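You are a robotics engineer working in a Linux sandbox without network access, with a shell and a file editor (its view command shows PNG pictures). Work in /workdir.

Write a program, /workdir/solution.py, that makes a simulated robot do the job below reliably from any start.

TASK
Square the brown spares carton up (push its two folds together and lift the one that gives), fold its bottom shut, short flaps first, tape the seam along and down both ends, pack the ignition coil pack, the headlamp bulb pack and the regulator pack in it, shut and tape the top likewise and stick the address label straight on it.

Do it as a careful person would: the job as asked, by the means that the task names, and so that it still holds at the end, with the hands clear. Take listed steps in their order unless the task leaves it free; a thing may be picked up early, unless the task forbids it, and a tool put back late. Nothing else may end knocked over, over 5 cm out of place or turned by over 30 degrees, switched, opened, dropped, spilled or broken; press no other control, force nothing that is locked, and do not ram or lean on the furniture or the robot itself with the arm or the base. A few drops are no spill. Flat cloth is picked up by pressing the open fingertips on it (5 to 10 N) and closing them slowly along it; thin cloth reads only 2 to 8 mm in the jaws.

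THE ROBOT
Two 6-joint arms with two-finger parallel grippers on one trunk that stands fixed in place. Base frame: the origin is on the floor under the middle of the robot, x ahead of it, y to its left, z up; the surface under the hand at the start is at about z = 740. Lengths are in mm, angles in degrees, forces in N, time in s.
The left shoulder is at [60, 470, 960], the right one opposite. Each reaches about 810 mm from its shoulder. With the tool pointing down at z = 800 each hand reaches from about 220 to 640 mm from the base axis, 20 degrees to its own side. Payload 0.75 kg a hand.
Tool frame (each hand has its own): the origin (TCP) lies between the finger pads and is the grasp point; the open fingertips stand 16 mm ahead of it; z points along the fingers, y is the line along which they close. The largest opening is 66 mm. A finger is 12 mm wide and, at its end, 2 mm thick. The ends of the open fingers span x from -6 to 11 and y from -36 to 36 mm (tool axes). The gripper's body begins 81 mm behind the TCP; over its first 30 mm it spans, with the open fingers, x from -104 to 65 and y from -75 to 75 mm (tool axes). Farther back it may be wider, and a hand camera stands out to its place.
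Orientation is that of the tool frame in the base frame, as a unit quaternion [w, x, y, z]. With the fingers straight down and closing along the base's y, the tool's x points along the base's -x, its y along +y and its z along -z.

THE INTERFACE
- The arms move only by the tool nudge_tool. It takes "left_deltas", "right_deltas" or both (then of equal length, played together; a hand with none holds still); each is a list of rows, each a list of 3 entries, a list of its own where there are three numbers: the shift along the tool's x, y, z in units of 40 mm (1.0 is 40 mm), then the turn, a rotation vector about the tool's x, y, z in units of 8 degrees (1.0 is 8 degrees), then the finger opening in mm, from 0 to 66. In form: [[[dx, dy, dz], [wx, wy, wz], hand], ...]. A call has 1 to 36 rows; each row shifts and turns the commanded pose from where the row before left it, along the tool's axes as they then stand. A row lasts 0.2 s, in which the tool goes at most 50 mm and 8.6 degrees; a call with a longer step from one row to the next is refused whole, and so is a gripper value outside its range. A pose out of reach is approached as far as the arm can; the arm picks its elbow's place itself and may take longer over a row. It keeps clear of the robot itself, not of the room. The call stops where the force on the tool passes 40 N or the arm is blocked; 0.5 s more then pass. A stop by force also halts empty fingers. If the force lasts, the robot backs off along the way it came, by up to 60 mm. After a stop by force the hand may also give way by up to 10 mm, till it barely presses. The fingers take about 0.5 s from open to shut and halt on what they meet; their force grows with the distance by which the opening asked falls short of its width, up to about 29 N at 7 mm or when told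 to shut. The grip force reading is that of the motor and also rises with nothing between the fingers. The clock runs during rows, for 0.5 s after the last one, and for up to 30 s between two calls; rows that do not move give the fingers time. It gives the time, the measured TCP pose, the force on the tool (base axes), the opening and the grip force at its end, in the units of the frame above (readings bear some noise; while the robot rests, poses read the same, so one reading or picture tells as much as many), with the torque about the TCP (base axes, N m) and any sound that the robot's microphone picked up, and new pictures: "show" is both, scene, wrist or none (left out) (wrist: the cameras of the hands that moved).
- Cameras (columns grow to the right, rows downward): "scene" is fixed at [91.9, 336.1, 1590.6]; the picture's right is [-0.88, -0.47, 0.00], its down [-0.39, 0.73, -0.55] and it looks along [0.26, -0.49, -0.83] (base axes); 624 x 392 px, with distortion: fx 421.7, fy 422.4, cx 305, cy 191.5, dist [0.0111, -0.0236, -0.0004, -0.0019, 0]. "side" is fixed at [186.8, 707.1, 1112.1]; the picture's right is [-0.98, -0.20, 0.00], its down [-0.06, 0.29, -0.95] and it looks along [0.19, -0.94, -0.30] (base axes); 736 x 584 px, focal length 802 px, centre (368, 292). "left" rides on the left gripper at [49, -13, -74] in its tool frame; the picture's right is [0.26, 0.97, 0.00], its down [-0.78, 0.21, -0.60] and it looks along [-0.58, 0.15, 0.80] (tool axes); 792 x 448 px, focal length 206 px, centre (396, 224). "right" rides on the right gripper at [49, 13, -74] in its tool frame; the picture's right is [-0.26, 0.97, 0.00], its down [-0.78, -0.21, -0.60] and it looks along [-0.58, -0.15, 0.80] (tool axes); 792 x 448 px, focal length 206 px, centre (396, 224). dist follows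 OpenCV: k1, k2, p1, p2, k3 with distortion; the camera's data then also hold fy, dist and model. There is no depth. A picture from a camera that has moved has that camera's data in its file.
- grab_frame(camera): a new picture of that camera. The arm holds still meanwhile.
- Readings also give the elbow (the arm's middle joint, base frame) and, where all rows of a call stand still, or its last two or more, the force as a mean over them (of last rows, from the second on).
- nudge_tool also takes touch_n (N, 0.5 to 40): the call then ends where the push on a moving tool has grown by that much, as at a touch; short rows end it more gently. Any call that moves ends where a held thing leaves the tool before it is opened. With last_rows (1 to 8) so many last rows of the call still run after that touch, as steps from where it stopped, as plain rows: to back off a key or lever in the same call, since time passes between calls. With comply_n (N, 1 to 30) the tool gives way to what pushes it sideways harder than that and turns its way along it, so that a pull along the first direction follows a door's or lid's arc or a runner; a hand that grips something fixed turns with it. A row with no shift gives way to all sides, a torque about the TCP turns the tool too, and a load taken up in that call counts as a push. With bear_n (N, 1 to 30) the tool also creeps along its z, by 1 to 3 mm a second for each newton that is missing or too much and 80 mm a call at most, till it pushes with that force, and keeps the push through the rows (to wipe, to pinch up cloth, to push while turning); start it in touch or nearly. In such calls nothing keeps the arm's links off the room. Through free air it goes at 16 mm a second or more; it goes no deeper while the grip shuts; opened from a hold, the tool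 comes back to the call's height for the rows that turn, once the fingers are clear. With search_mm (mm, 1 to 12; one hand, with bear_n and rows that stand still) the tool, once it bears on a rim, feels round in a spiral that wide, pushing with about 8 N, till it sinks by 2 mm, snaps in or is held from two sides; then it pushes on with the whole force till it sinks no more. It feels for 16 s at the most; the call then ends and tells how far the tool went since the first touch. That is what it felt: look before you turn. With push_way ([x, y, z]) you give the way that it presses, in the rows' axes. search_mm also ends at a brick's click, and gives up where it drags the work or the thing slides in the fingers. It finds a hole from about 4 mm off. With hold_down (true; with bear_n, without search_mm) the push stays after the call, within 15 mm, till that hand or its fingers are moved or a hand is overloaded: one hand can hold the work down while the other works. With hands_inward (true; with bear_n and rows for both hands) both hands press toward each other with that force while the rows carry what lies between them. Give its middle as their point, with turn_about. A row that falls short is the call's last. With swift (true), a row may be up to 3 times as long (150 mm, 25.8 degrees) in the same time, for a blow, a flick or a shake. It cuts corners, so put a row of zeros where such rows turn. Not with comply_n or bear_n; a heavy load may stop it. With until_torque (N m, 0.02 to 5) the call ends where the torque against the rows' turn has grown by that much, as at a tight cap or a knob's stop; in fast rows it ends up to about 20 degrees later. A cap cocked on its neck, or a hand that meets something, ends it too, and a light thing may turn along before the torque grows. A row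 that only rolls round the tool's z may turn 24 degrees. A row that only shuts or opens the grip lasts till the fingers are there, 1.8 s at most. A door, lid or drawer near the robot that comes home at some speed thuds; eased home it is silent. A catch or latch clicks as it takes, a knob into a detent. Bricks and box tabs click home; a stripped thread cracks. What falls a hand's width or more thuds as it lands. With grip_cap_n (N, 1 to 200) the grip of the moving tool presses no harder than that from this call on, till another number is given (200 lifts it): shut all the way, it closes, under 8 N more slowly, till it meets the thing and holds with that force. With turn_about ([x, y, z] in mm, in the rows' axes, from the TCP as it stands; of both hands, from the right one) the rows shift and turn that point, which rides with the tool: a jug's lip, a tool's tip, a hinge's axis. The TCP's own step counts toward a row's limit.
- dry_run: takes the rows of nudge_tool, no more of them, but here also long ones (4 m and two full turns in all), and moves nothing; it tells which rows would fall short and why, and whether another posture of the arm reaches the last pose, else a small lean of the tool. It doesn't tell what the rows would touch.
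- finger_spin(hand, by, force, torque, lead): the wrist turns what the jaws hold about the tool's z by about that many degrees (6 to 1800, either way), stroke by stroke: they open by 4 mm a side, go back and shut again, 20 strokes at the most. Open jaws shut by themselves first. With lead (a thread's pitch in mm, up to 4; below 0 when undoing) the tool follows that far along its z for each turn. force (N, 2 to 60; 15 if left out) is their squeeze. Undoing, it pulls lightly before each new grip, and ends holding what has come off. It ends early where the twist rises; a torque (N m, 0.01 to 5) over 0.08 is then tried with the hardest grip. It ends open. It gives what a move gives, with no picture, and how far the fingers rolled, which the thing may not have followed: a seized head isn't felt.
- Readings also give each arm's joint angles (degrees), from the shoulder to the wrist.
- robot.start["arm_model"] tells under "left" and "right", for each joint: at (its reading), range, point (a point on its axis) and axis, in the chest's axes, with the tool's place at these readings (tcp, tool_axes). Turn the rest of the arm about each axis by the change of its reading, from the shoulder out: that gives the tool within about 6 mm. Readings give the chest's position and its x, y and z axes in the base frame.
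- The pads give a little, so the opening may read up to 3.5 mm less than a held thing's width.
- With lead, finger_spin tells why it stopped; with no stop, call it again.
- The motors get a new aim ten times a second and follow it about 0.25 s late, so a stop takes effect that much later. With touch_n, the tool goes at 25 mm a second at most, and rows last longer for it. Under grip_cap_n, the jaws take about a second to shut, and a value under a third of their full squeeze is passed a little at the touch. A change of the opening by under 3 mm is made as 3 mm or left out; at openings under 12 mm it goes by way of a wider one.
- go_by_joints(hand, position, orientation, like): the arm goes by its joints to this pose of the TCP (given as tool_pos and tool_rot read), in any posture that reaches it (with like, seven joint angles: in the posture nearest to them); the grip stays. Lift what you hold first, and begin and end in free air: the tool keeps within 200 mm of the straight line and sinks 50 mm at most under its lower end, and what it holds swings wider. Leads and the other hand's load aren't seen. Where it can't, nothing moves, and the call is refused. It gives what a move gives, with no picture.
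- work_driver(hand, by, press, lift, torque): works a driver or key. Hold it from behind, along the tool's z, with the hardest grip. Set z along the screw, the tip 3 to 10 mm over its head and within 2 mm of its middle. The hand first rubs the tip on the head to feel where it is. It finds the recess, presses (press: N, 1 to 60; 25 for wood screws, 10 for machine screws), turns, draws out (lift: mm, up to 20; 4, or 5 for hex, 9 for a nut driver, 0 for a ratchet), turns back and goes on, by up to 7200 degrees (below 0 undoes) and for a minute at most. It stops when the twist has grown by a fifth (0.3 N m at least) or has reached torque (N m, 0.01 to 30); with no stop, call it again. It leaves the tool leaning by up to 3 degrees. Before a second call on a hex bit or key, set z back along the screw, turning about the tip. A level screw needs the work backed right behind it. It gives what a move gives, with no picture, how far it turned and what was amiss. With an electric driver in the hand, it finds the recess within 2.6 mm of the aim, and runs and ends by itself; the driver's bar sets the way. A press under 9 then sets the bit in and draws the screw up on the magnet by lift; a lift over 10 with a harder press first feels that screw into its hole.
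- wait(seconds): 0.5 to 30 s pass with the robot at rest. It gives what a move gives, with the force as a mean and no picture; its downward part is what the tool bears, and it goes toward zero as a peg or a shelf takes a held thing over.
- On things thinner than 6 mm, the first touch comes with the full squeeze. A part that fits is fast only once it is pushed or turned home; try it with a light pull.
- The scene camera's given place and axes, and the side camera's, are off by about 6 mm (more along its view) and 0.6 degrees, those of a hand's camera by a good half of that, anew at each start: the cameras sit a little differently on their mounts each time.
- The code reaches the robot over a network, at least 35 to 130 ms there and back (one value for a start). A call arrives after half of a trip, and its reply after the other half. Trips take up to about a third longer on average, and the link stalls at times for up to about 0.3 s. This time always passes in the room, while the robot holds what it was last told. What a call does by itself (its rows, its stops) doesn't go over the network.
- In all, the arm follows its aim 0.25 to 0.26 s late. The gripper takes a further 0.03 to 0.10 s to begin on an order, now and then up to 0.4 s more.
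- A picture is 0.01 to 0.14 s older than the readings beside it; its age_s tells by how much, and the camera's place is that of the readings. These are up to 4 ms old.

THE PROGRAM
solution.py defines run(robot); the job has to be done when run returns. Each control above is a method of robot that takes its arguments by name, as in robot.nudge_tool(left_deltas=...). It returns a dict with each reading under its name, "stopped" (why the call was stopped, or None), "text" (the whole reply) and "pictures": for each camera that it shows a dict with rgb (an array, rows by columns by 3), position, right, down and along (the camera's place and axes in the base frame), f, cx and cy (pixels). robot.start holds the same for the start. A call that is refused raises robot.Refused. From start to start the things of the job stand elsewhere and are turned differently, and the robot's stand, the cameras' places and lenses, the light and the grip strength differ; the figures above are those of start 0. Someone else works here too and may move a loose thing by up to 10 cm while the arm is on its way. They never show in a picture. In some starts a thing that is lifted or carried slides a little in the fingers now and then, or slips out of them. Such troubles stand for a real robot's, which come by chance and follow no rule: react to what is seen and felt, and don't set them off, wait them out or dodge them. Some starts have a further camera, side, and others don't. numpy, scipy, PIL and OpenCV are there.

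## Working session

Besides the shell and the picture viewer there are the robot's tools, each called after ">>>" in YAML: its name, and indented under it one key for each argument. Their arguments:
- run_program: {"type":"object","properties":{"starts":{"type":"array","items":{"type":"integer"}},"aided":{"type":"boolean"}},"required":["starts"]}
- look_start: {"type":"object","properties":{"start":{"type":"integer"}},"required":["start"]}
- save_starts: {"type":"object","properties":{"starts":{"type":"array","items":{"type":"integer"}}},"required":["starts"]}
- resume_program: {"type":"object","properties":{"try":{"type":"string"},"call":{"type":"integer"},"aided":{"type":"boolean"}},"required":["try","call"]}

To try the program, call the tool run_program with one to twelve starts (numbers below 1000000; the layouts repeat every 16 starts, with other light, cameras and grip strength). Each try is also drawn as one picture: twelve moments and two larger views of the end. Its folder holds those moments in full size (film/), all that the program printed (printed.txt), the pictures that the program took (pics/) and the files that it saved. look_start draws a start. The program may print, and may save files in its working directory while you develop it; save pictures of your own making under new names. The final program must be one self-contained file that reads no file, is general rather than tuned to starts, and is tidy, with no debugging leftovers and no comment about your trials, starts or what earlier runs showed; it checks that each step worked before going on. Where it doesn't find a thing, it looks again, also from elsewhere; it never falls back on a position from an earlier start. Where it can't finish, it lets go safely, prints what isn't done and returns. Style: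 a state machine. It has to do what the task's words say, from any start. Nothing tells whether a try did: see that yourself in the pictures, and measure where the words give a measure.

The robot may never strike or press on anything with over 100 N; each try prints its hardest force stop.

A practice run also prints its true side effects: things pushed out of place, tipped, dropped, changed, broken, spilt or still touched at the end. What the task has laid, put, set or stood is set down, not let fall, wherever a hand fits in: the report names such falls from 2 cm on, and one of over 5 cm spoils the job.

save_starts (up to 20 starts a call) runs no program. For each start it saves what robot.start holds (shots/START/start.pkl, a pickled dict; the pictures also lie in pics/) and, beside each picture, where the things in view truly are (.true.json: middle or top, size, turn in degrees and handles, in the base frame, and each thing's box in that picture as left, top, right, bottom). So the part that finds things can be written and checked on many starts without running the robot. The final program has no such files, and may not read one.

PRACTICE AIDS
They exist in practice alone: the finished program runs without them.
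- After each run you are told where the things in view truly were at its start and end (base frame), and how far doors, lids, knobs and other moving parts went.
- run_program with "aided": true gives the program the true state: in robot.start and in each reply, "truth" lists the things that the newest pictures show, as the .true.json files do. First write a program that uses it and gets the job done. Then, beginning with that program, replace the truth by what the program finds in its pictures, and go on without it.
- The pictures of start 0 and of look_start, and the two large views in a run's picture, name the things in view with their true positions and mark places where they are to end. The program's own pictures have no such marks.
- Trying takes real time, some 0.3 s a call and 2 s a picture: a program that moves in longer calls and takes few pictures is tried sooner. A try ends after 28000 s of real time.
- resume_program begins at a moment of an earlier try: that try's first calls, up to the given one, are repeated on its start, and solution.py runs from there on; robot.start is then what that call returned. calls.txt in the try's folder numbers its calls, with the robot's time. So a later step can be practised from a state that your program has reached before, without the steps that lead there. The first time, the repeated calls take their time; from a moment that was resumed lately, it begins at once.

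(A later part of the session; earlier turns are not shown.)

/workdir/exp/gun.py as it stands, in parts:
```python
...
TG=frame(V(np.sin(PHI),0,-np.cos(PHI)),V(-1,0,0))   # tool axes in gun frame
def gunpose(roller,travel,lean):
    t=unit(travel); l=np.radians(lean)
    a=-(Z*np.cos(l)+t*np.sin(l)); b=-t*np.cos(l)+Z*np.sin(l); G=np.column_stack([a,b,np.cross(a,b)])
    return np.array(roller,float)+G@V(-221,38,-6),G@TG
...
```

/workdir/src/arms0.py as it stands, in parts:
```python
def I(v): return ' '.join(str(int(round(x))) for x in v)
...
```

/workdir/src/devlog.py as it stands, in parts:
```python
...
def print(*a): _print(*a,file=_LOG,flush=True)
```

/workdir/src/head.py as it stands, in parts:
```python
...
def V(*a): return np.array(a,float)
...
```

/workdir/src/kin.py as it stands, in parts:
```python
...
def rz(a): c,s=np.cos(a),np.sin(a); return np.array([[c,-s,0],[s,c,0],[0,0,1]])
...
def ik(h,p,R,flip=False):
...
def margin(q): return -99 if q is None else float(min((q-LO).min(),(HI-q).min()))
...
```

```bash
cd /workdir && cat src/head.py src/devlog.py src/kin.py src/arms0.py
```

```text
import numpy as np, cv2, time, os, pickle
from scipy.spatial.transform import Rotation as Rot
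from scipy.optimize import least_squares
np.set_printoptions(precision=1, suppress=True, linewidth=160)
X,Y,Z=np.eye(3)
def q2R(q): return Rot.from_quat([q[1],q[2],q[3],q[0]]).as_matrix()
def R2q(R):
    q=Rot.from_matrix(R).as_quat(); return [q[3],q[0],q[1],q[2]]
def unit(v): v=np.asarray(v,float); return v/np.linalg.norm(v)
def V(*a): return np.array(a,float)
def frame(z,x):
    z=unit(z); x=np.asarray(x,float); x=unit(x-z*(x@z)); return np.column_stack([x,np.cross(z,x),z])
def rv(v): return Rot.from_rotvec(np.radians(v)).as_matrix()
def logR(R): return Rot.from_matrix(R).as_rotvec(degrees=True)
CAMP={'left':np.array([49,-13,-74.]),'right':np.array([49,13,-74.])}
CAMA={'left':np.array([[0.26,0.97,0],[-0.78,0.21,-0.6],[-0.58,0.15,0.8]]).T,'right':np.array([[-0.26,0.97,0],[-0.78,-0.21,-0.6],[-0.58,-0.15,0.8]]).T}
def look(h,campos,target,imgdown,up=25):
    z=unit(np.array(target,float)-campos); d=np.array(imgdown,float); d=unit(d-z*(d@z)); x=np.cross(d,z)
    a=np.radians(up); z2=z*np.cos(a)+d*np.sin(a); d2=np.cross(z2,x)
    U,_,W=np.linalg.svd(CAMA[h]); R=np.column_stack([x,d2,z2])@(U@W).T
    return np.array(campos,float)-R@CAMP[h],R
_LOG=open('log.txt','w') if os.path.basename(os.getcwd())!='workdir' else None
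_print=print
def print(*a): _print(*a,file=_LOG,flush=True)
SIDE={'left':1,'right':-1}
def rx(a): c,s=np.cos(a),np.sin(a); return np.array([[1,0,0],[0,c,-s],[0,s,c]])
def ry(a): c,s=np.cos(a),np.sin(a); return np.array([[c,0,s],[0,1,0],[-s,0,c]])
def rz(a): c,s=np.cos(a),np.sin(a); return np.array([[c,-s,0],[s,c,0],[0,0,1]])
L1,L2,L3,A0=305.94,300.0,199.8,np.arctan2(60,300)
LO=np.array([-175,-104,2,-175,-105,-175.]);HI=np.array([175,70,178,175,126,175.])
def fk(h,q,full=False):
    s=-SIDE[h]; q=np.radians(q)
    S=np.array([60,470*SIDE[h],960.])
    R1=rz(s*q[0]); E=S+R1@ry(q[1]+A0)@[0,0,L1]
    R3=R1@ry(q[1]+q[2]); W=E+R3@[0,0,L2]
    R=R3@rz(s*q[3])@ry(q[4])@rz(s*q[5])
    p=W+R[:,2]*L3
    return (p,R,E,W) if full else (p,R)
def ik(h,p,R,flip=False):
    s=-SIDE[h]; S=np.array([60,470*SIDE[h],960.])
    W=np.asarray(p,float)-R[:,2]*L3-S
    az=np.arctan2(W[1],W[0]); r=np.hypot(W[0],W[1]); d=np.hypot(r,W[2])
    c=(d*d-L1*L1-L2*L2)/(2*L1*L2)
    if abs(c)>1: return None
    b=np.arccos(c); up=np.arctan2(r,W[2])-np.arctan2(L2*np.sin(b),L1+L2*c)
    q2=up-A0; q3=b+A0
    M=(rz(az)@ry(q2+q3)).T@R
    q5=np.arccos(np.clip(M[2,2],-1,1)); q4=np.arctan2(M[1,2],M[0,2]); q6=np.arctan2(M[2,1],-M[2,0])
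    if flip: q5,q4,q6=-q5,q4-np.pi*np.sign(q4),q6-np.pi*np.sign(q6)
    return np.degrees([s*az,q2,q3,s*q4,q5,s*q6])
def margin(q): return -99 if q is None else float(min((q-LO).min(),(HI-q).min()))
def ikn(h,p,R,near):
    a,b=ik(h,p,R),ik(h,p,R,True)
    if a is None: return None
    return min((a,b),key=lambda q:np.abs(q-near).sum())
STIFF=V(105,265,220,45,45,12)
def jac(h,q):
    p,R=fk(h,q); cols=[]
    for d in np.eye(6)*.01:
        a,B=fk(h,q+d); cols.append(np.r_[(a-p)/1000/np.radians(.01),logR(B@R.T)/.01])
    return np.array(cols).T
def I(v): return ' '.join(str(int(round(x))) for x in v)
PLAY=V(.33,.55,.5,.3,.2,.35); SAG=V(0,.15,.15,0,0,0)
HULL=np.array([[0,36,16],[0,-36,16],[20,75,-81],[20,-75,-81],[-20,75,-81],[-20,-75,-81],[65,13,-74],[65,-13,-74],[-104,30,-90],[-104,-30,-90],[-115,0,-130],[0,0,-200]])
def lowest(p,R): return p[2]+(HULL@R[2]).min()
class Arms:
    def __init__(s,robot):
        s.robot=robot; s.now=robot.start; s.verbose=True; s.truth={}
        s.cmd={h:s.pose(h) for h in SIDE}; s.goal=dict(s.cmd); s.way={h:np.zeros(6) for h in SIDE}; s.trust={h:1. for h in SIDE}; s.push={h:np.zeros(6) for h in SIDE}
        s.gap={h:66 if s.now[h+'_finger_gap']>60 else (0 if s.now[h+'_grasp_force']>3 or s.now[h+'_finger_gap']<3 else s.now[h+'_finger_gap']) for h in SIDE}
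        s.mem={}; s.states={}
        if s.now['t']>0:
            import glob
            best=(9,None,None)
            for f in sorted(glob.glob('/workdir/runs/*/states.pkl'))[::-1]:
                try: d=pickle.load(open(f,'rb'))
                except Exception: continue
                for k in d:
                    e=abs(k[0]-s.now['t'])+np.abs(np.array(k[1:])-(s.now['left_tool_pos']+s.now['right_tool_pos'])).max()
                    if e<best[0]: best=(e,f,d[k])
            print('resumed',best[:2]); s.__dict__.update(pickle.loads(best[2]))
    def keep(s):
        s.states[(s.now['t'],*s.now['left_tool_pos'],*s.now['right_tool_pos'])]=pickle.dumps({k:getattr(s,k) for k in('cmd','goal','way','trust','push','gap','mem')}); pickle.dump(s.states,open('states.pkl','wb'))
    def pose(s,h): return np.array(s.now[h+'_tool_pos']),q2R(s.now[h+'_tool_rot'])
    def joints(s,h): return np.delete(s.now[h+'_joint angles'],2)
    def force(s,h): return np.array(s.now[h+'_force'])
    def err(s,h): return s.pose(h)[0]-s.goal[h][0]
    def carried(s,h,R):
        w,at=s.mem.get('load'+h,(0,np.zeros(3))); return np.r_[Z*w,np.cross(R@at/1000,Z*w)]
    def aims(s,h,path):
        q=ikn(h,*s.pose(h),s.joints(h)); way=s.way[h]; out=[]
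        for j,w in enumerate(path):
            n=ikn(h,w[0],w[1],q)
            if margin(n)<1: print('!! reach',h,j,len(path),w[0],n); raise RuntimeError('reach')
            way=np.clip(way+(n-q)/.15,-1,1); q=n
            f=w[3] if len(w)>3 else s.push[h]; ft=f+s.carried(h,w[1]); bend=np.degrees(jac(h,q).T@ft/STIFF) if ft.any() else 0
            out.append(fk(h,q+PLAY*way-SAG+bend)+(w[2] if len(w)>2 else None,way,f))
        return out
    def play(s,paths,free=True,**k):
        n=max(len(v) for v in paths.values())
        paths={h:v+[v[-1]]*(n-len(v)) for h,v in paths.items()}
        aims={h:s.aims(h,v) for h,v in paths.items()}
        for i in range(0,n,36):
            a={}
            for h,v in aims.items():
                p,R=s.cmd[h]; rows=[]
                for w in v[i:i+36]:
                    if w[2] is not None: s.gap[h]=w[2]
                    d=R.T@(w[0]-p); r=logR(R.T@w[1]); d*=min(1,49/(np.linalg.norm(d)+1e-9)); r*=min(1,8.5/(np.linalg.norm(r)+1e-9))
                    rows.append([(d/40).tolist(),(r/8).tolist(),float(s.gap[h])]); p,R=p+R@d,R@rv(r)
                a[h+'_deltas']=rows; s.cmd[h]=(p,R); s.way[h]=w[3]; s.push[h]=w[4]; s.goal[h]=paths[h][min(i+35,n-1)][:2]
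            s.now=s.robot.nudge_tool(**a,**k)
            if s.now['stopped']: break
        for h in paths:
            p,R=s.pose(h); e=p-s.goal[h][0]; r=logR(R@s.goal[h][1].T)
            if s.verbose: print(f"{s.now['t']:.1f}",h[0],I(p),'err',I(e),'est',I(s.felt(h)),'g',s.now[h+'_finger_gap'],(s.now['stopped'] or '')[:110])
            if s.now['stopped']:
                s.cmd[h]=s.goal[h]=(p,R); s.trust[h]=1.; s.way[h]=np.zeros(6); s.push[h]=np.zeros(6)
            elif 'bear_n' in k:
                w=unit(s.goal[h][1]@k.get('push_way',Z)); s.cmd[h]=(s.cmd[h][0]+w*(e@w+k['bear_n']/2.5),s.cmd[h][1]); s.goal[h]=(s.goal[h][0]+w*(e@w+k['bear_n']/2.5),s.goal[h][1]); s.trust[h]=1.
            elif free is True or (free and h in free):
                g=s.trust[h]; s.cmd[h]=(s.cmd[h][0]+g*e*min(1,12/(np.linalg.norm(e)+1e-9)),rv(g*r*min(1,3/(np.linalg.norm(r)+1e-9)))@s.cmd[h][1]); s.trust[h]=max(.35,g*.6)
        if s.verbose:
            for l in s.now['text'].split('\n'):
                if 'sound' in l or 'heard' in l or 'short' in l: print('   >>',l[:200])
        s.keep()
        if 'out of reach' in s.now['text']: raise RuntimeError('short')
        return not s.now['stopped']
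    def bear(s,h,way,n,rows=8,**k):
        return s.play({h:[s.goal[h]]*rows},bear_n=n,push_way=(s.goal[h][1].T@unit(way)).tolist(),**k)
    def line(s,h,pts,step=30,ang=6,start=None):
        p0,R0=start or s.goal[h]; f0=s.push[h]; out=[]
        for w in pts:
            p1,R1,g,f1=(tuple(w)+(None,)*3)[:4]
            p1=p0 if p1 is None else np.array(p1,float); R1=R0 if R1 is None else R1; f1=f0 if f1 is None else np.r_[f1,np.zeros(6-len(f1))]
            r=logR(R0.T@R1); n=max(1,int(np.ceil(max(np.linalg.norm(p1-p0)/step,np.linalg.norm(r)/ang,np.linalg.norm(f1-f0)/1.5))))
            out+=[(p0+(p1-p0)*i/n,R0@rv(r*i/n),g,f0+(f1-f0)*i/n) for i in range(1,n+1)]; p0,R0,f0=p1,R1,f1
        return out
    def felt(s,h):
        q=s.joints(h); q=ikn(h,*s.pose(h),q); d=ikn(h,*s.cmd[h],q)+SAG-PLAY*s.way[h]-q-np.degrees(jac(h,q).T@s.carried(h,s.pose(h)[1])/STIFF)
        return np.linalg.lstsq(jac(h,q)[:3].T/STIFF[:,None],np.radians(d),rcond=None)[0]
    def move(s,h,p,R=None,g=None,step=30,ang=6,**k):
        return s.play({h:s.line(h,[(p,R) if g is None else (p,R,g)],step,ang)},**k)
    def path(s,h,pts,step=30,ang=6,**k): return s.play({h:s.line(h,pts,step,ang)},**k)
    def both(s,l,r,step=30,ang=6,**k): return s.play({'left':s.line('left',l,step,ang),'right':s.line('right',r,step,ang)},**k)
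    def arc(s,h,p,R,step=35,ang=6.5,flip=None):
        q0=ikn(h,*s.goal[h],s.joints(h)); q1=ikn(h,p,R,q0) if flip is None else ik(h,p,R,flip); assert q1 is not None,(p,R)
        n=max(2,int(np.abs(q1-q0).max()/9))
        while True:
            w=[fk(h,q0+(q1-q0)*i/n) for i in range(n+1)]
            if max(np.linalg.norm(a[0]-b[0]) for a,b in zip(w,w[1:]))<step and max(np.linalg.norm(logR(a[1].T@b[1])) for a,b in zip(w,w[1:]))<ang: return w[1:]
            n+=1+n//8
    def over(s,h,p,R,floor,flip=None):
        up=lambda p,R:(p+Z*max(0,floor-lowest(p,R)),R); keep=s.goal[h]; first=s.line(h,[up(*keep)])
        s.goal[h]=first[-1][:2]; mid=[up(*w) for w in s.arc(h,*up(p,R),flip=flip)]; s.goal[h]=keep
        return first+s.line(h,mid+[(p,R)],36,7,start=first[-1][:2])
    def branch(s,h,path):
        best=[]
        for flip in (False,True):
            q=ik(h,*path[0][:2],flip); m=margin(q)
            for w in path[1:]:
                if q is None: break
                n=ikn(h,*w[:2],q); m=min(m,margin(n) if n is None or np.abs(n-q).max()<60 else -50); q=n
            best.append(m)
        if s.verbose: print('branch',h,np.round(best))
        return bool(best[1]>best[0])
    def swing(s,h,p,R,**k): return s.play({h:s.arc(h,p,R,**k)})
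    def go(s,h,p,R,flip=False):
        q=ik(h,p,R,flip); s.now=s.robot.go_by_joints(hand=h,position=list(map(float,p)),orientation=list(map(float,R2q(R))),like=np.insert(q,2,0).tolist()); s.cmd[h]=s.pose(h); s.goal[h]=(np.array(p,float),R); s.trust[h]=1.; s.way[h]=np.zeros(6); s.keep()
        if s.verbose: print(f"{s.now['t']:.1f} go",h[0],s.pose(h)[0]-p,s.joints(h),q,s.now['stopped'])
    def reach(s,h,p,R,flip):
        if (s.joints(h)[4]<0)==flip: s.swing(h,p,R,flip=flip)
        else: s.go(h,p,R,flip)
    def grip(s,h,g,n=1,**k):
        hs=[h] if isinstance(h,str) else h
        for h in hs: s.gap[h]=g
        s.now=s.robot.nudge_tool(**{h+'_deltas':[[[0,0,0],[0,0,0],float(g)]]*n for h in hs},**k); s.keep()
        if s.verbose: print(f"{s.now['t']:.1f} grip",[(s.now[h+'_finger_gap'],s.now[h+'_grasp_force']) for h in hs],s.now['stopped'] or '')
    def by(s,h,d,**k): return s.move(h,s.goal[h][0]+d,**k)
    def pic(s,cam,name=None):
        r=s.robot.grab_frame(camera=cam); c=r['pictures'][cam]
        if name: cv2.imwrite(name+'.png',c['rgb'][:,:,::-1]); pickle.dump(dict(c,truth=r.get('truth'),now={a:b for a,b in s.now.items() if a not in('pictures','truth')}),open(name+'.pkl','wb'))
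        s.truth={t['name'].replace('brown spares ',''):t for t in r.get('truth',[])}
        return c
    def tell(s,*keys):
        o=[]
        for n,t in s.truth.items():
            if any(k in n for k in keys if k!='carton' or n=='carton') and 'inside' not in n:
                n=n.replace('carton ','').replace('bottom','B').replace('top','T').replace(' flap','')
                o.append(f"{n}:{t['now']:.0f}" if 'now' in t else f"{n}:{t.get('centre',t.get('top'))} yaw {t.get('yaw')} tilt {t.get('tilt')} {t.get('foot_top_z')}")
        print('   TRUTH','; '.join(sorted(o)))
    def see(s,name,*keys): s.pic('scene',name); s.tell(*(keys or ('wall','carton','flap')))
```

```bash
cd /workdir && for f in exp/sq.py exp/tr.py exp/tu.py exp/up.py exp/fl.py exp/hd.py exp/hook46.py exp/gun.py exp/e1.py; do echo "#### $f"; cat $f; done
```

```text
#### exp/sq.py
O=np.zeros(3)
def tilted(d,th,roll):
    t=np.radians(th); z=unit(d)*np.sin(t)-Z*np.cos(t); return frame(z,unit(d)*np.cos(t)+Z*np.sin(t))@rz(np.radians(roll))
def tip(p,R): return np.array(p,float)-R[:,2]*16,R
def tipof(P): return P[0]+P[1][:,2]*16
def opened(A): return A.truth['carton left wall']['now'] if 'carton left wall' in A.truth else 180-A.truth['carton back wall']['now']
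def outer(p,d,tilt,roll,g=66,F=None):
    R=tilted(d,tilt,roll); return (p-R@V(0,g/2*np.sign(R[:,1]@-d),16),R,g,F)
def square(A,over=95):
    A.pic('scene'); t=A.truth['carton']; c=V(*t['centre'][:2],740); u=rz(np.radians(t['yaw']))@X
    Lf=c-u*110; Rf=c+u*260; A.verbose=False
    L=lambda p,F=None,g=0,tilt=25:outer(p,u,tilt,90,g,F); R=lambda p,F=None,g=66,tilt=17:outer(p,-u,tilt,-90,g,F)
    A.play({'left':[w+(0,) for w in A.arc('left',*L(Lf-u*12+Z*60)[:2],flip=False)],'right':A.arc('right',*R(Rf+u*15+Z*60)[:2],flip=False)})
    A.both([L(Lf-u*12+Z*14)],[R(Rf+u*15+Z*14)],step=15)
    A.both([L(Lf-u*12+Z*2,-Z*5)],[R(Rf+u*15+Z*2,-Z*5)],step=3,free=False)
    tab=[A.err(h)[2]+2 for h in SIDE]; Lf=Lf+Z*(tab[0]+1); Rf=Rf+Z*(tab[1]+9.5)
    A.both([L(Lf-u*12,O),L(Lf)],[R(Rf+u*15,O),R(Rf)],step=3,free=False)
    A.both([L(Lf,u*6)],[R(Rf,-u*6)],free=False)
    A.by('right',Z*25,step=3,free=False)
    for n in (14,17,20,23,26):
        A.both([(None,None,None,u*n)],[(None,None,None,-u*n)],free=False); A.pic('scene'); print(n,opened(A))
        if opened(A)>4: break
    A.verbose=True
    def fold(th): t=np.radians(th); return Rf-Z*5+150*(u*(np.cos(t)-1)+Z*np.sin(t))
    def sh(th): return np.clip((th-25)/55,0,1)
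    for a,b,f in ((11,20,12),(20,30,9),(30,45,8),(45,60,7),(60,80,6),(80,over,6)):
        T=np.linspace(a,b,10)[1:]
        def F(t): d=fold(t)-Lf; return unit(d)*f
        A.both([L(Lf+u*100*sh(t),F(t)*[1,1,0]-Z,0,25+18*sh(t)) for t in T],[R(fold(t)+u*100*sh(t),-F(t)) for t in T],free=False); A.see(f's{b}','wall','carton'); A.pic('side',f'd{b}')
    A.both([(None,None,None,O)],[(A.goal['right'][0]+u*30,None,None,O)],step=5,free=False); A.see('s5','wall','carton')
    A.by('right',u*30+Z*60,step=10); A.see('s6','wall','carton'); A.pic('side','d6')
#### exp/tr.py
def parts(th):
    c,s=np.cos(th),np.sin(th); d=V(c,s,0); n=V(s,-c,0)
    W={'front':-75*d-1.75*Y,'back':75*d+1.75*Y,'left':-110*X-1.75*n,'right':110*X+1.75*n}; P={}
    for k,w in W.items():
        P['carton' if k=='front' else f'carton {k} wall']=w; h=50.5 if k in('front','back') else 47
        P[f'carton {k} top flap']=w+Z*h; P[f'carton {k} bottom flap']=w-Z*h
    return P
def truthbox(T):
    """centre, axes (length: to right wall, width: to back wall, height: to top), wall angle"""
    th=[t['now'] if 'back' not in n else 180-t['now'] for n,t in T.items() if n.endswith('wall')]; th=np.radians(th[0] if th else 90)
    P=parts(th); a=[];b=[]
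    for n,t in T.items():
        if n in P: a.append(P[n]); b.append(t['pivot'] if 'flap' in n else t['centre'])
    a=np.array(a);b=np.array(b,float); best=None
    for sg in (1,-1):
        aa=a*[1,1,sg]; R,e=Rot.align_vectors(b-b.mean(0),aa-aa.mean(0))[:2]
        if best is None or e<best[0]-1e-6: best=(e,R.as_matrix()*[1,1,sg],b.mean(0)-R.apply(aa.mean(0)))
    return best[2],best[1],np.degrees(th)
def box(A,name=None,quiet=False):
    T={}
    for cam in ('side','scene'): A.pic(cam,name and name+cam[1]); T.update(A.truth)
    A.truth=T; c,R,th=truthbox(T)
    if not quiet: print('BOX',name,c,'l',np.round(R[:,0],2).tolist(),'h',np.round(R[:,2],2).tolist(),'th',round(th,1)); A.tell('flap')
    return c,R,th
#### exp/tu.py
def overbend(A,hinge,u,top=145):
    R=lambda p,F=None,g=66,tilt=17:outer(p,-u,tilt,-90,g,F)
    def fold(th,r=150): t=np.radians(th); return hinge+r*(u*np.cos(t)+Z*np.sin(t))
    def F(t): return unit(hinge-u*(50+(t-94)*1.8)-fold(t))*9
    A.both([(None,None,None,O)],[R(fold(94),F(94))],free=False)
    A.by('left',-u*10,free=False); A.path('left',[(A.goal['left'][0]-u*20+Z*150,),(V(380,200,1000),tilted(u,10,90))])
    A.path('right',[R(fold(t),F(t)) for t in np.linspace(94,top,20)],free=False); A.see('ob','wall','carton')
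    A.path('right',[R(fold(t),F(t)*.3) for t in np.linspace(top,92,14)]+[R(fold(80,165),O),R(fold(75,230))],free=False)
def palm(p,d,r,T=55,F=None):
    t=np.radians(T); R=frame(d*np.sin(t)-r*np.cos(t),-r); return (p-R[:,2]*16-R[:,0]*-5,R,0,F)
def tumble(A,c,u,half,sense,pivot,goal,u2=None,squeeze=5,r0=-45):
    """c: middle of the walls; half: (back,fore,down,up) extents in the turning plane; sense +1: top goes away from the robot"""
    u2=u if u2 is None else u2
    def ax(k):
        w=unit(u*(1-k)+u2*k); return w,np.cross(Z,w)*sense
    def at(k,out,F):
        w,f=ax(k); a=k*np.pi/2; e1=f*np.cos(a)-Z*np.sin(a); e2=f*np.sin(a)+Z*np.cos(a)
        low=max(-(e1*s+e2*t)[2] for s in(-half[0],half[1]) for t in(-half[2],half[3]))
        m=c+(goal-c)*(3*k*k-2*k**3); m[2]=740+low+10*np.sin(2*a); p=m+e1*pivot[0]+e2*pivot[1]
        b=a+np.radians(r0); r=f*np.sin(b)+Z*np.cos(b)
        return [palm(p-w*s*(113.5+out),w*s,r,F=w*s*F) for s in(1,-1)]
    def run(ks,out,F,**k):
        w=[at(q,out,F) for q in ks]; return A.both([a for a,b in w],[b for a,b in w],**k)
    l,r=at(0,30,0)
    plan=[at(k,0,0) for k in np.linspace(0,1,21)]
    for i,(h,v,s) in enumerate((('left',l,1),('right',r,-1))):
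        A.grip(h,0,1); A.reach(h,v[0]+Z*170-u*s*40,v[1],A.branch(h,[w[i] for w in plan]))
    run([0],30,0); run([0],0,0,step=8,free=False); run([0],0,squeeze,free=False); box(A,'t0')
    run(np.linspace(0,.5,11)[1:],0,squeeze,free=False); box(A,'t1')
    run(np.linspace(.5,1,11)[1:],0,squeeze,free=False); box(A,'t2')
    l,r=at(1,30,0); A.both([l,(l[0]+Z*60-u2*30,)],[r,(r[0]+Z*60+u2*30,)],step=10); box(A,'t3')
#### exp/up.py
def slerp(A,B,k): return A@rv(logR(A.T@B)*k)
def standpath(c,B,x,tilt=15,deep=-52,n=20):
    l,w,h=B.T; p=w*155.3+h*(deep-126); e=c+h*126-w*78.5; out=[]
    for k in np.linspace(0,1,n):
        T=rv(np.cross(Z,h)*90*k); t=np.radians(tilt*np.interp(k,(.7,1),(1,0)))
        out.append(tip(e+h*(x-78.5-e[0])*min(1,k*2.2)+Z*4*np.sin(np.pi*k)+T@p,T@frame(h*np.cos(t)-w*np.sin(t),l)))
    return out
def stand(A,c,B,x):
    h='right'; P=standpath(c,B,x); p,R=P[0]
    A.grip(h,50); A.swing(h,p-R[:,2]*120+Z*110,R,flip=False); A.path(h,[(p-R[:,2]*110,),(p-B[:,2]*100+Z*6,)])
    A.move(h,p,step=15); A.grip(h,0,grip_cap_n=20)
    A.play({h:P},free=False); A.move(h,A.pose(h)[0]+Z*2,free=False)
def drag(A,c,goal,yaw,h='right'):
    p,R=A.goal[h]; out=[]
    for k in np.linspace(0,1,12)[1:]:
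        T=rz(np.radians(yaw*k)); out.append(tip(c+(goal-c)*[k,k,0]+T@(tipof((p,R))-c),T@slerp(R,frame(-Z,R[:,0]),k)))
    A.path(h,out,free=False)
#### exp/fl.py
def spin(A,c,B,goal,yaw):
    h='right'; l,w,_=B.T; p,R=tip(c+w*76.8+Z*70,frame(-Z,l))
    A.swing(h,p+Z*85,R,flip=False); A.grip(h,40); A.move(h,p,step=15); A.grip(h,0,grip_cap_n=20)
    drag(A,c,goal,yaw); A.grip(h,30); A.by(h,Z*85)

def shut(A,c,l,zh,T=55,first=0):
    """l: unit vector to the right-hand end; zh: height of the long flaps' creases"""
    def hand(s,along,lat,up,rho=0,g=66,at=0,F=O,az=0,T=T):
        """along: from the middle, lat: inward from this hand's long crease; at: -1 outer tip, 0 middle, 1 inner tip"""
        e=l*s; n=np.cross(e,Z); R=rz(np.radians(az))@tilted(-e,T,0)@rz(np.radians(-rho)); p=V(*c[:2],zh)+e*along+n*(lat-76.8)+Z*up
        return tip(p+R[:,1]*at*g/2,R@rz(np.pi*(s<0)))+(g,e*F[0]+n*F[1]+Z*F[2])
    def two(ws,**k): return A.both([hand(-1,*w) for w in ws],[hand(1,*w) for w in ws],**k)
    def short(a,r=50,off=5):
        t=np.radians(a); return (111.7-r*np.sin(t)+off*np.cos(t),76.8,-3.5+r*np.cos(t)+off*np.sin(t),0,66,0,-V(np.cos(t),0,np.sin(t))*min(4,1+a/25))
    def long(a,r=54,off=5):
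        t=np.radians(a); return r*np.sin(t)-off*np.cos(t),r*np.cos(t)+off*np.sin(t),V(0,np.cos(t),-np.sin(t))*min(6,1+a/14)
    if first<=0:
        A.grip(('left','right'),66)
        A.play({h:A.over(h,*hand(s,170,76.8,110)[:2],zh+100,flip=False) for h,s in(('left',-1),('right',1))})
        two([(140,76.8,48)])
        two([short(a) for a in np.linspace(0,95,14)],free=False); box(A,'f1')
        for h,s in(('left',-1),('right',1)):
            A.path(h,[hand(s,*short(70)),hand(s,*short(45)[:3]),hand(s,120,76.8,75),hand(s,160,76.8,100),hand(s,160,42,90,20,66,1),hand(s,95,42,55,20,66,1),hand(s,80,58,48,20,66,1)],step=15,free=False)
            A.path(h,[hand(s,72,58,20,20,66,1,-Z*2),hand(s,64,58,-2,20,66,1,-Z*4)],step=6,free=False)
        h='right'
        A.path(h,[hand(1,64,58+(r-20)/12,-2,r,66,1,V(0,(r-20)/20,-4)) for r in np.linspace(20,70,11)],free=False); box(A,'f2')
    h='right'
    A.path(h,[hand(1,34,39,44,r,g,-1,V(0,2.5,-2)) for r,g in zip(np.linspace(70,-30,16),np.interp(np.linspace(0,1,16),(0,.3),(66,40)))],free=False)
    A.path(h,[hand(1,34+(a-40)*.8,*long(a)[:2],np.interp(a,(40,70),(-30,0)),np.interp(a,(40,60),(40,0)),-1,long(a)[2]) for a in np.linspace(40,90,11)]+[hand(1,78,*long(90)[:2],0,0,0,-Z*6)],free=False); box(A,'f3')
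    h='left'
    A.path(h,[hand(-1,80,48,25,20,66,1),hand(-1,160,42,90,20,66,1)],step=15,free=False)
    A.path(h,[hand(-1,140,-10,100,0,66,1,O,25,50),hand(-1,-10,-35,95,0,66,1,O,54,45),hand(-1,-25,-25,56,0,66,1,O,54,45)])
    A.path(h,[hand(-1,-25,*long(a,56,7)[:2],0,66,1,long(a)[2]*.7,54,45) for a in np.linspace(0,90,16)],free=False); box(A,'f4')
    A.path(h,[hand(-1,-25,96,7,0,66,1,-Z*4,54,45),hand(-1,-25,96,4,0,66,1,-Z*10,54,45)],step=6,free=False); box(A,'f5')
    A.path('right',[hand(1,78,54,30,0,0),hand(1,140,54,100,0,0)],free=False); box(A,'f6')
#### exp/hd.py
def mkhand(c,l,zh,T=55):
    def hand(s,along,lat,up,rho=0,g=66,at=0,F=O,az=0,T=T):
        e=l*s; n=np.cross(e,Z); R=rz(np.radians(az))@tilted(-e,T,0)@rz(np.radians(-rho)); p=V(*c[:2],zh)+e*along+n*(lat-76.8)+Z*up
        return tip(p+R[:,1]*at*g/2,R@rz(np.pi*(s<0)))+(g,e*F[0]+n*F[1]+Z*F[2])
    return hand
def long(a,r=54,off=5):
    t=np.radians(a); return r*np.sin(t)-off*np.cos(t),r*np.cos(t)+off*np.sin(t),V(0,np.cos(t),-np.sin(t))*min(6,1+a/14)
#### exp/hook46.py
def mkhand(c,l,zh,T=55):
    def hand(s,along,lat,up,rho=0,g=66,at=0,F=O,az=0,T=T):
        e=l*s; n=np.cross(e,Z); R=rz(np.radians(az))@tilted(-e,T,0)@rz(np.radians(-rho)); p=V(*c[:2],zh)+e*along+n*(lat-76.8)+Z*up
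        return tip(p+R[:,1]*at*g/2,R@rz(np.pi*(s<0)))+(g,e*F[0]+n*F[1]+Z*F[2])
    return hand
def long(a,r=54,off=5):
    t=np.radians(a); return r*np.sin(t)-off*np.cos(t),r*np.cos(t)+off*np.sin(t),V(0,np.cos(t),-np.sin(t))*min(6,1+a/14)
def run(robot):
    A=Arms(robot); h='right'
    c,B,th=box(A,'b'); hand=mkhand(c,B[:,0],c[2]+50.5)
    A.path(h,[hand(1,78,*long(a)[:2],0,0,0,long(a)[2]*(a-50)/40) for a in(90,70,50)]+[hand(1,90,30,90,0,0)],free=False)
    H=lambda lat,up,F=O:hand(1,25,lat,up+6,RHO,66,-np.sign(RHO),F,80,30)
    A.play({h:[w+(66,) for w in A.over(h,*H(30,80)[:2],c[2]+95,flip=False)]})
    c,B,th=box(A,'f1'); hand=mkhand(c,B[:,0],c[2]+50.5)
    A.path(h,[H(30,55)]); A.path(h,[H(*long(a,47,4)[:2],V(0,0,-7*(a-50)/40)) for a in np.linspace(50,90,8)]+[H(48,3,-Z*13)],free=False)
    c,B,th=box(A,'f2'); hand=mkhand(c,B[:,0],c[2]+50.5)
    L=lambda lat,up,F=O:hand(-1,-25,lat,up,0,66,1,F,54,58)
    A.path('left',[L(-20,60)])
    for a0,a1 in((0,20),(20,45),(45,65),(65,90)):
        W=[(*long(a,57,6)[:2],V(0,np.cos(np.radians(a)),-np.sin(np.radians(a)))*np.interp(a,(0,12),(0,6))) for a in np.linspace(a0,a1,6)]
        A.both([L(*w) for w in W],[H(48,3,V(0,w[2][1]*.8,-13)) for w in W],free=False); box(A,f'a{a1}')
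RHO=90
#### exp/gun.py
PHI=np.radians(55)
TG=frame(V(np.sin(PHI),0,-np.cos(PHI)),V(-1,0,0))   # tool axes in gun frame
def gunpose(roller,travel,lean):
    t=unit(travel); l=np.radians(lean)
    a=-(Z*np.cos(l)+t*np.sin(l)); b=-t*np.cos(l)+Z*np.sin(l); G=np.column_stack([a,b,np.cross(a,b)])
    return np.array(roller,float)+G@V(-221,38,-6),G@TG
def pickgun(A,hp,yaw):
    h='right'; G=rz(np.radians(yaw)); P=V(hp[0],hp[1],763)+G[:,0]*10; R=G@TG
    A.go(h,P+[0,0,110],R,True); A.move(h,P+[0,0,40],g=50); A.move(h,P,step=8)
    A.move(h,A.cmd[h][0]+P-A.pose(h)[0])
    A.grip(h,0,5); A.by(h,[0,0,150],step=10)
def gunsee(A,name):
    c,B,th=box(A,name)
    for n,t in A.truth.items():
        if 'tape' in n or 'gun' in n: print('   ',n,{k:v for k,v in t.items() if k not in('name','box')})
    return c,B
#### exp/e1.py
def run(robot):
    A=Arms(robot); h='right'
    c,B=gunsee(A,'b'); t=unit(B[:,0]*[1,1,0]); C=c+Z*52
    G=lambda al,up,lean,side=0:gunpose(C+t*al+Z*up+np.cross(Z,t)*side,t,lean)
    A.by(h,Z*130); A.go(h,*G(170,150,70),False); gunsee(A,'g1')
    A.path(h,[G(100,230,70),G(-120,230,70),G(-165,120,55),G(-165,-40,35)]); A.path(h,[G(-155,-45,32)]); gunsee(A,'g2'); A.pic('left','g2l')
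```

View /workdir/start0/pics/000_scene.png

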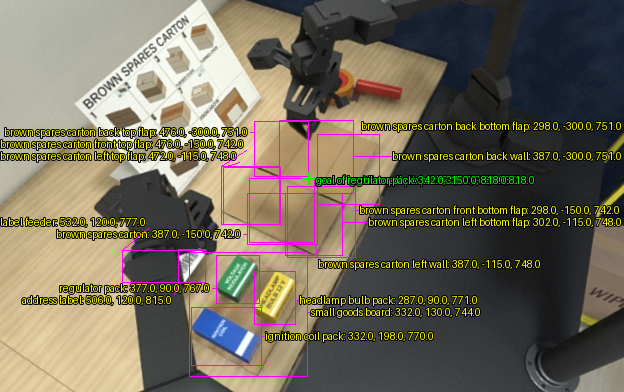

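```bash
cd /workdir && cat b.sh last.sh crop.py dev.py lay.py k3.py; ls runs/048_start0 runs/049_start0; cat runs/048_start0/log.txt | tail -30; tail -5 runs/049_start0/calls.txt
```

```text
#!/bin/bash
cd /workdir; cat src/head.py src/devlog.py src/kin.py src/arms0.py "$@" > solution.py; python3 -m py_compile solution.py
#!/bin/bash
d=$(ls -d /workdir/runs/* | tail -1); echo $d; cut -c1-200 $d/log.txt | tail -n +${1:-1}; tail -5 $d/printed.txt
import sys,cv2,numpy as np,glob
# crop.py ncol scale x0 y0 x1 y1 files(in the last run)... -> v/m.png ; name:r rotates 180
d=sorted(glob.glob('/workdir/runs/*'))[-1]
nc,s=int(sys.argv[1]),float(sys.argv[2]); x0,y0,x1,y1=map(int,sys.argv[3:7]); ims=[]
for n in sys.argv[7:]:
    f=n.split(':')[0]; i=cv2.imread(f if f.endswith('png') else d+'/'+f+'.png')
    if i is None: continue
    i=i[y0:y1,x0:x1]
    if n.endswith(':r'): i=i[::-1,::-1]
    i=cv2.resize(i,None,fx=s,fy=s,interpolation=cv2.INTER_AREA if s<1 else cv2.INTER_CUBIC); cv2.putText(i,f[-22:],(3,14),0,0.5,(0,255,255),1); ims.append(i)
h=max(i.shape[0] for i in ims); w=max(i.shape[1] for i in ims)
M=np.zeros(((len(ims)+nc-1)//nc*h,nc*w,3),np.uint8)
for k,i in enumerate(ims): M[k//nc*h:k//nc*h+i.shape[0],k%nc*w:k%nc*w+i.shape[1]]=i
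cv2.imwrite('/workdir/v/m.png',M)
exec(open('/workdir/src/head.py').read()+open('/workdir/src/kin.py').read())
import json,pickle,glob
def loadpic(f):
    c=json.load(open(f[:-4]+'.json')); c={k:(np.array(v) if isinstance(v,list) else v) for k,v in c.items()}
    c['rgb']=cv2.imread(f)[:,:,::-1].copy(); return c
def proj0(c,P):
    R=np.column_stack([c['right'],c['down'],c['along']]); Q=(P-c['position'])@R
    return Q[...,:2]/Q[...,2:]*c['f']+[c['cx'],c['cy']]
def rect(c,o,u,v,w,h,s=3,grid=20):
    a,b=np.meshgrid(np.arange(w*s)/s,np.arange(h*s)/s)
    uv=proj0(c,np.array(o)+a[...,None]*np.array(u)+b[...,None]*np.array(v)).astype(np.float32)
    im=cv2.remap(c['rgb'][:,:,::-1].copy(),uv[...,0]-.5,uv[...,1]-.5,cv2.INTER_CUBIC)
    if grid:
        for x in range(0,w,grid):
            for y in range(0,h,grid): cv2.circle(im,(int(x*s),int(y*s)),1,(0,255,0),-1)
    return im
from dev import *
LAY={}
for s in range(16):
    T={}
    for f in sorted(glob.glob(f'/workdir/shots/{s}/pics/*.true.json')):
        d=json.load(open(f)); d=d if isinstance(d,list) else d.get('things',d)
        for t in d: T[t['name'].replace('brown spares ','')]=t
    LAY[s]=T
if __name__=='__main__':
    print([k for k in LAY[0] if 'flap' not in k and 'wall' not in k]); 
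    for s,T in LAY.items():
        g=[t for n,t in T.items() if 'gun' in n or 'tape' in n]
        if s==0: print(g)
        f=lambda n:(I(T[n]['centre'][:2])+'/'+str(round(T[n]['yaw']))) if n in T else '-'
        I=lambda v:','.join(str(round(x)) for x in v)
        print(s,'C',f('carton'),'B',f('small goods board'),'F',f('label feeder'),'L',f('carton leaflet'),'G',[(I(t['centre'][:2]),t['yaw'],t.get('handles') or t.get('handle')) for t in g])
exec(open('k1.py').read().split('for c,psi')[0]+open('exp/gun.py').read())
for c,psi,zh in(((370,-177),12,918),((370,-150),25,918),((370,-150),25,848),((370,-177),0,918)):
    t=rz(np.radians(-psi))@-Y; C=V(*c,zh); print(c,psi,zh)
    for al,up,lean in((-125,-50,15),(-125,-50,30),(-125,-50,40),(-110,12,30),(0,12,30),(0,12,10),(110,12,30),(125,-50,55),(125,-50,35)):
        P=gunpose(C+t*al+Z*up,t,lean); q=ik('right',*P); print('  ',al,up,lean,'tcp',I(P[0]),'|',q is not None and I(q),round(margin(q)))
runs/048_start0:
bc.pkl
bc.png
bi.pkl
bi.png
calls.txt
f5c.pkl
f5c.png
f5i.pkl
f5i.png
f6c.pkl
f6c.png
f6i.pkl
f6i.png
film
film.png
g0c.pkl
g0c.png
g0i.pkl
g0i.png
g1c.pkl
g1c.png
g1i.pkl
g1i.png
g1r.pkl
g1r.png
g2c.pkl
g2c.png
g2i.pkl
g2i.png
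log.txt
pics
printed.txt
solution.py
states.pkl

runs/049_start0:
bc.pkl
bc.png
bi.pkl
bi.png
calls.txt
film
film.png
log.txt
pics
printed.txt
solution.py
states.pkl
resumed (np.float64(0.30000000000001137), '/workdir/runs/046_start0/states.pkl')
BOX b [ 370.5 -176.9  866.3] l [-0.2, -0.98, -0.0] h [0.0, 0.0, -1.0] th 87.4
   TRUTH back B:90; back T:-4; front B:90; front T:4; left B:90; left T:0; right B:90
145.8 l 330 -200 935 err -22 -11 3 est 8 -9 -14 g 65.0 
BOX f5 [ 372.5 -177.5  866.3] l [-0.2, -0.98, -0.0] h [0.0, 0.0, -1.0] th 87.4
   TRUTH back B:90; back T:-2; front B:90; front T:3; left B:90; left T:0; right B:90
148.9 r 442 -219 992 err 1 2 -2 est 0 -1 1 g 65.8 
BOX f6 [ 380.5 -178.9  866.3] l [-0.2, -0.98, -0.0] h [0.0, 0.0, -1.0] th 87.4
   TRUTH back B:90; back T:4; front B:90; front T:-3; left B:90; left T:0; right B:90
150.8 r 444 -370 1029 err 2 1 -4 est 0 -1 1 g 65.8 
BOX g0 [ 380.5 -178.9  866.3] l [-0.2, -0.98, -0.0] h [0.0, 0.0, -1.0] th 87.4
   TRUTH back B:90; back T:4; front B:90; front T:-4; left B:90; left T:0; right B:90
    red tape gun {'centre': [417.0, -550.0, 769.0], 'size': [307.0, 125.0, 58.0], 'yaw': 10.0, 'tilt': 0, 'foot_top_z': [740.0, 798.0], 'handles': [[328.0, -583.0, 769.0]]}
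[-48.3  34.3 154.5 130.1  60.4 171.9] [-48.3  34.3 154.5 -49.9 -60.4  -8.1] [ -48.3   -1.7  157.7  107.    44.1 -151.7] [-48.3 -30.7 144.5  63.5  48.  -91.8]
155.6 go r [ 0.1  2.2 -4.6] [-47.7  -6.8 156.9 -79.6 -42.   37.2] [-48.3  -7.7 156.9 -80.  -42.5  38. ] None
156.8 r 340 -586 806 err 2 -4 3 est 3 0 -1 g 51.8 
158.4 r 350 -587 788 err 12 -5 25 est 8 -1 -18 g 48.8 stopped in row 5 (right hand): the force on the tool passed its limit at 40 N (the readings are from after the
159.2 r 340 -586 767 err 2 -4 4 est -2 2 0 g 48.8 
BOX g1 [ 383.7 -179.8  866.2] l [-0.2, -0.98, 0.0] h [-0.0, -0.0, -1.0] th 87.4
   TRUTH back B:53; front B:90; front T:-1; left B:90; right B:90; right T:-0
    red tape gun {'centre': [414.0, -546.0, 769.0], 'size': [307.0, 125.0, 58.0], 'yaw': 6.0, 'tilt': 0, 'foot_top_z': [740.0, 798.0], 'handles': [[323.0, -574.0, 769.0]]}
160.3 grip [(22.4, 29.0)] 
163.9 r 338 -578 917 err 0 4 4 est 9 -2 -12 g 21.6 
BOX g2 [ 383.7 -179.8  866.2] l [-0.2, -0.98, 0.0] h [-0.0, -0.0, -1.0] th 87.4
   TRUTH back B:53; front B:89; front T:-1; left B:90; right B:90; right T:-0
    red tape gun {'centre': [402.0, -523.0, 898.0], 'size': [307.0, 125.0, 58.0], 'yaw': 13.0, 'tilt': 10, 'foot_top_z': [841.0, 954.0], 'handles': [[316.0, -560.0, 913.0]]}
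118 163.3 s grab_frame
119 163.4 s grab_frame
120 163.4 s grab_frame
121 163.5 s grab_frame
122 165.1 s nudge_tool
```

```bash
cd /workdir && python3 -c "
import cv2,numpy as np
a=cv2.imread('runs/048_start0/g2c.png');b=cv2.imread('runs/048_start0/g2i.png');c=cv2.imread('runs/048_start0/g1r.png')
a=cv2.resize(a,None,fx=1.49,fy=1.49)
M=np.zeros((584,930+736,3),np.uint8);M[:,:a.shape[1]]=a[:584];M[:,930:]=b
cv2.imwrite('v/m.png',M)"; cat k1.py
```

```text
exec(open('/workdir/src/head.py').read()+open('/workdir/src/kin.py').read()+open('/workdir/src/arms0.py').read()+open('/workdir/exp/sq.py').read())
def mk(c,psi,zh,T=55,base=0):
    l=rz(np.radians(-psi))@-Y
    def hand(s,along,lat,up,rho=0,g=66,at=0,az=0):
        e=l*s; n=np.cross(e,Z); R=rz(np.radians(az))@tilted(-e,T,0)@rz(np.radians(-rho)); p=V(*c[:2],zh)+e*along+n*(lat-76.8)+Z*up
        p,R=tip(p+R[:,1]*at*g/2,R); return p,R@rz(np.radians(base))
    return hand
for c,psi,zh in(((370,-150),25,916),((370,-150),25,846),((400,-180),35,916)):
  for base in (0,180):
    H=mk(c,psi,zh,55,base); print(c,psi,zh,base)
    for h,s,ws in(('left',-1,[(170,77,110),(60,77,0),(64,58,-2,20,66,1),(-25,-25,56,0,66,1,54),(-25,96,4,0,66,1,54)]),('right',1,[(170,77,110),(60,77,0),(64,58,-2,20,66,1),(64,62,-2,70,66,1),(34,39,44,-30,40,-1),(78,54,0,0,0,0)])):
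        print('  ',h,' | '.join(I(ik(h,*H(s,*w))) if ik(h,*H(s,*w)) is not None else 'none' for w in ws))
```

View /workdir/v/m.png

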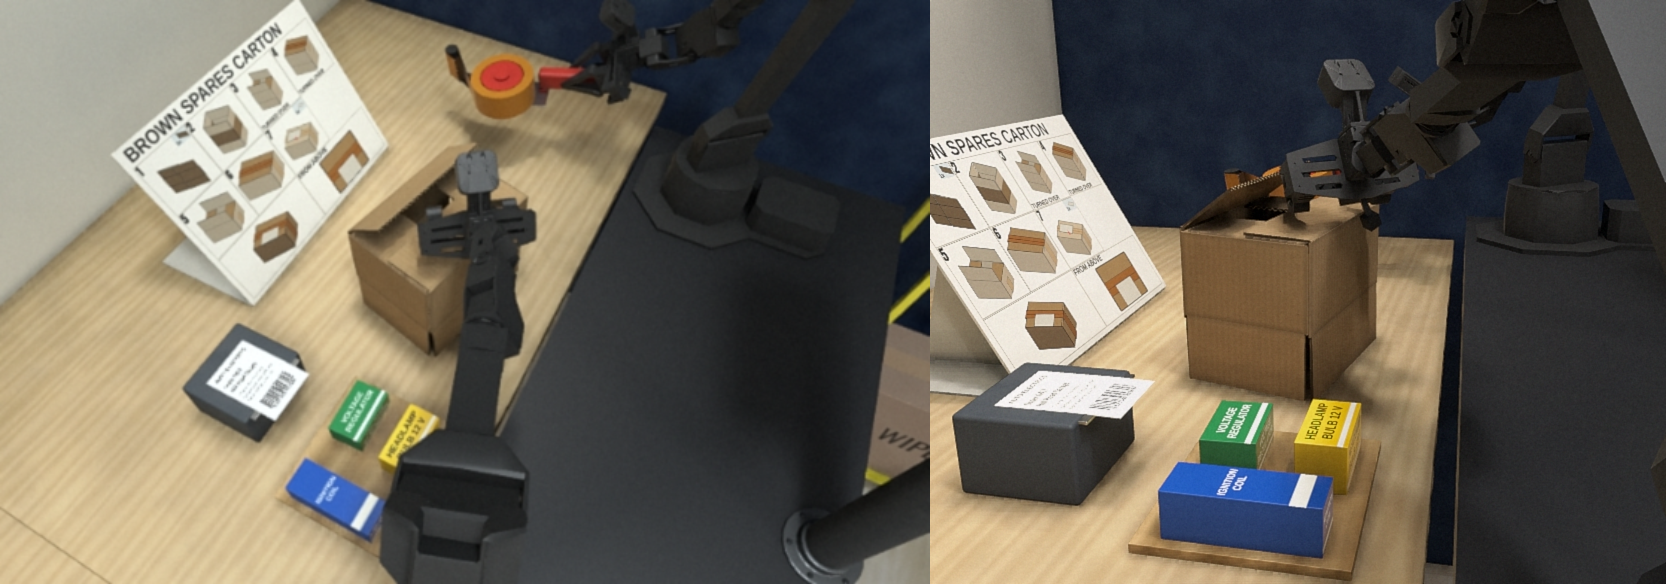

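```bash
cd /workdir && cat > k4.py <<'E'
exec(open('k1.py').read().split('for c,psi')[0]+open('exp/gun.py').read())
for roll in (0,180):
  print('ROLL',roll)
  G=rz(np.radians(10)); P=V(328,-583,763)+G[:,0]*10; R=G@TG@rz(np.radians(roll))
  for dz in (0,110,250): print('  pick',dz,[I(ik('right',P+Z*dz,R,f)) for f in (0,1)])
  for c,psi,zh in(((384,-180),12,918),((370,-150),25,848)):
    t=rz(np.radians(-psi))@-Y; C=V(*c,zh); print(c,psi,zh)
    for al,up,lean in((-125,-50,30),(-110,12,30),(0,12,30),(110,12,30),(125,-50,55),(125,-50,35),(170,150,70)):
        P=gunpose(C+t*al+Z*up,t,lean); P=(P[0],P[1]@rz(np.radians(roll))); q=[ik('right',*P,f) for f in(0,1)]; print('  ',al,up,lean,'tcp',I(P[0]),'|',[(I(a),round(margin(a))) for a in q if a is not None])
E
python3 k4.py
```

```text
ROLL 0
  pick 0 ['-50 34 153 124 59 173', '-50 34 153 -56 -59 -7']
  pick 110 ['-50 0 156 101 46 -150', '-50 0 156 -79 -46 30']
  pick 250 ['-50 -29 143 64 52 -96', '-50 -29 143 -116 -52 84']
(384, -180) 12 918
   -125 -50 30 tcp 388 -132 1078 | [('29 26 61 44 102 37', 24), ('29 26 61 -136 -102 -143', 3)]
   -110 12 30 tcp 385 -147 1140 | [('28 26 49 47 111 45', 15), ('28 26 49 -133 -111 -135', -6)]
   0 12 30 tcp 362 -255 1140 | [('16 11 72 44 114 30', 12), ('16 11 72 -136 -114 -150', -9)]
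   110 12 30 tcp 339 -362 1140 | [('1 3 82 38 122 16', 4), ('1 3 82 -142 -122 -164', -17)]
   125 -50 55 tcp 319 -457 1026 | [('-22 8 108 38 115 -29', 11), ('-22 8 108 -142 -115 151', -10)]
   125 -50 35 tcp 332 -395 1071 | [('-6 2 98 35 113 -1', 13), ('-6 2 98 -145 -113 179', -8)]
   170 150 70 tcp 302 -535 1179 | [('-37 8 84 55 146 -19', -20), ('-37 8 84 -125 -146 161', -41)]
(370, -150) 25 848
   -125 -50 30 tcp 385 -104 1008 | [('32 22 80 46 80 38', 46), ('32 22 80 -134 -80 -142', 25)]
   -110 12 30 tcp 378 -118 1070 | [('31 18 75 45 87 44', 39), ('31 18 75 -135 -87 -136', 18)]
   0 12 30 tcp 332 -218 1070 | [('21 2 97 44 90 32', 36), ('21 2 97 -136 -90 -148', 15)]
   110 12 30 tcp 285 -317 1070 | [('6 -11 111 41 99 21', 27), ('6 -11 111 -139 -99 -159', 6)]
   125 -50 55 tcp 244 -405 956 | [('-24 -3 138 43 94 -35', 32), ('-24 -3 138 -137 -94 145', 11)]
   125 -50 35 tcp 271 -347 1001 | [('-2 -10 126 41 91 2', 35), ('-2 -10 126 -139 -91 -178', -3)]
   170 150 70 tcp 210 -478 1109 | [('-46 -13 123 44 132 -35', -6), ('-46 -13 123 -136 -132 145', -27)]
ROLL 180
  pick 0 ['-50 34 153 124 59 -7', '-50 34 153 -56 -59 173']
  pick 110 ['-50 0 156 101 46 30', '-50 0 156 -79 -46 -150']
  pick 250 ['-50 -29 143 64 52 84', '-50 -29 143 -116 -52 -96']
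(384, -180) 12 918
   -125 -50 30 tcp 388 -132 1078 | [('29 26 61 44 102 -143', 24), ('29 26 61 -136 -102 37', 3)]
   -110 12 30 tcp 385 -147 1140 | [('28 26 49 47 111 -135', 15), ('28 26 49 -133 -111 45', -6)]
   0 12 30 tcp 362 -255 1140 | [('16 11 72 44 114 -150', 12), ('16 11 72 -136 -114 30', -9)]
   110 12 30 tcp 339 -362 1140 | [('1 3 82 38 122 -164', 4), ('1 3 82 -142 -122 16', -17)]
   125 -50 55 tcp 319 -457 1026 | [('-22 8 108 38 115 151', 11), ('-22 8 108 -142 -115 -29', -10)]
   125 -50 35 tcp 332 -395 1071 | [('-6 2 98 35 113 179', -4), ('-6 2 98 -145 -113 -1', -8)]
   170 150 70 tcp 302 -535 1179 | [('-37 8 84 55 146 161', -20), ('-37 8 84 -125 -146 -19', -41)]
(370, -150) 25 848
   -125 -50 30 tcp 385 -104 1008 | [('32 22 80 46 80 -142', 33), ('32 22 80 -134 -80 38', 25)]
   -110 12 30 tcp 378 -118 1070 | [('31 18 75 45 87 -136', 39), ('31 18 75 -135 -87 44', 18)]
   0 12 30 tcp 332 -218 1070 | [('21 2 97 44 90 -148', 27), ('21 2 97 -136 -90 32', 15)]
   110 12 30 tcp 285 -317 1070 | [('6 -11 111 41 99 -159', 16), ('6 -11 111 -139 -99 21', 6)]
   125 -50 55 tcp 244 -405 956 | [('-24 -3 138 43 94 145', 30), ('-24 -3 138 -137 -94 -35', 11)]
   125 -50 35 tcp 271 -347 1001 | [('-2 -10 126 41 91 -178', -3), ('-2 -10 126 -139 -91 2', 14)]
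   170 150 70 tcp 210 -478 1109 | [('-46 -13 123 44 132 145', -6), ('-46 -13 123 -136 -132 -35', -27)]
```

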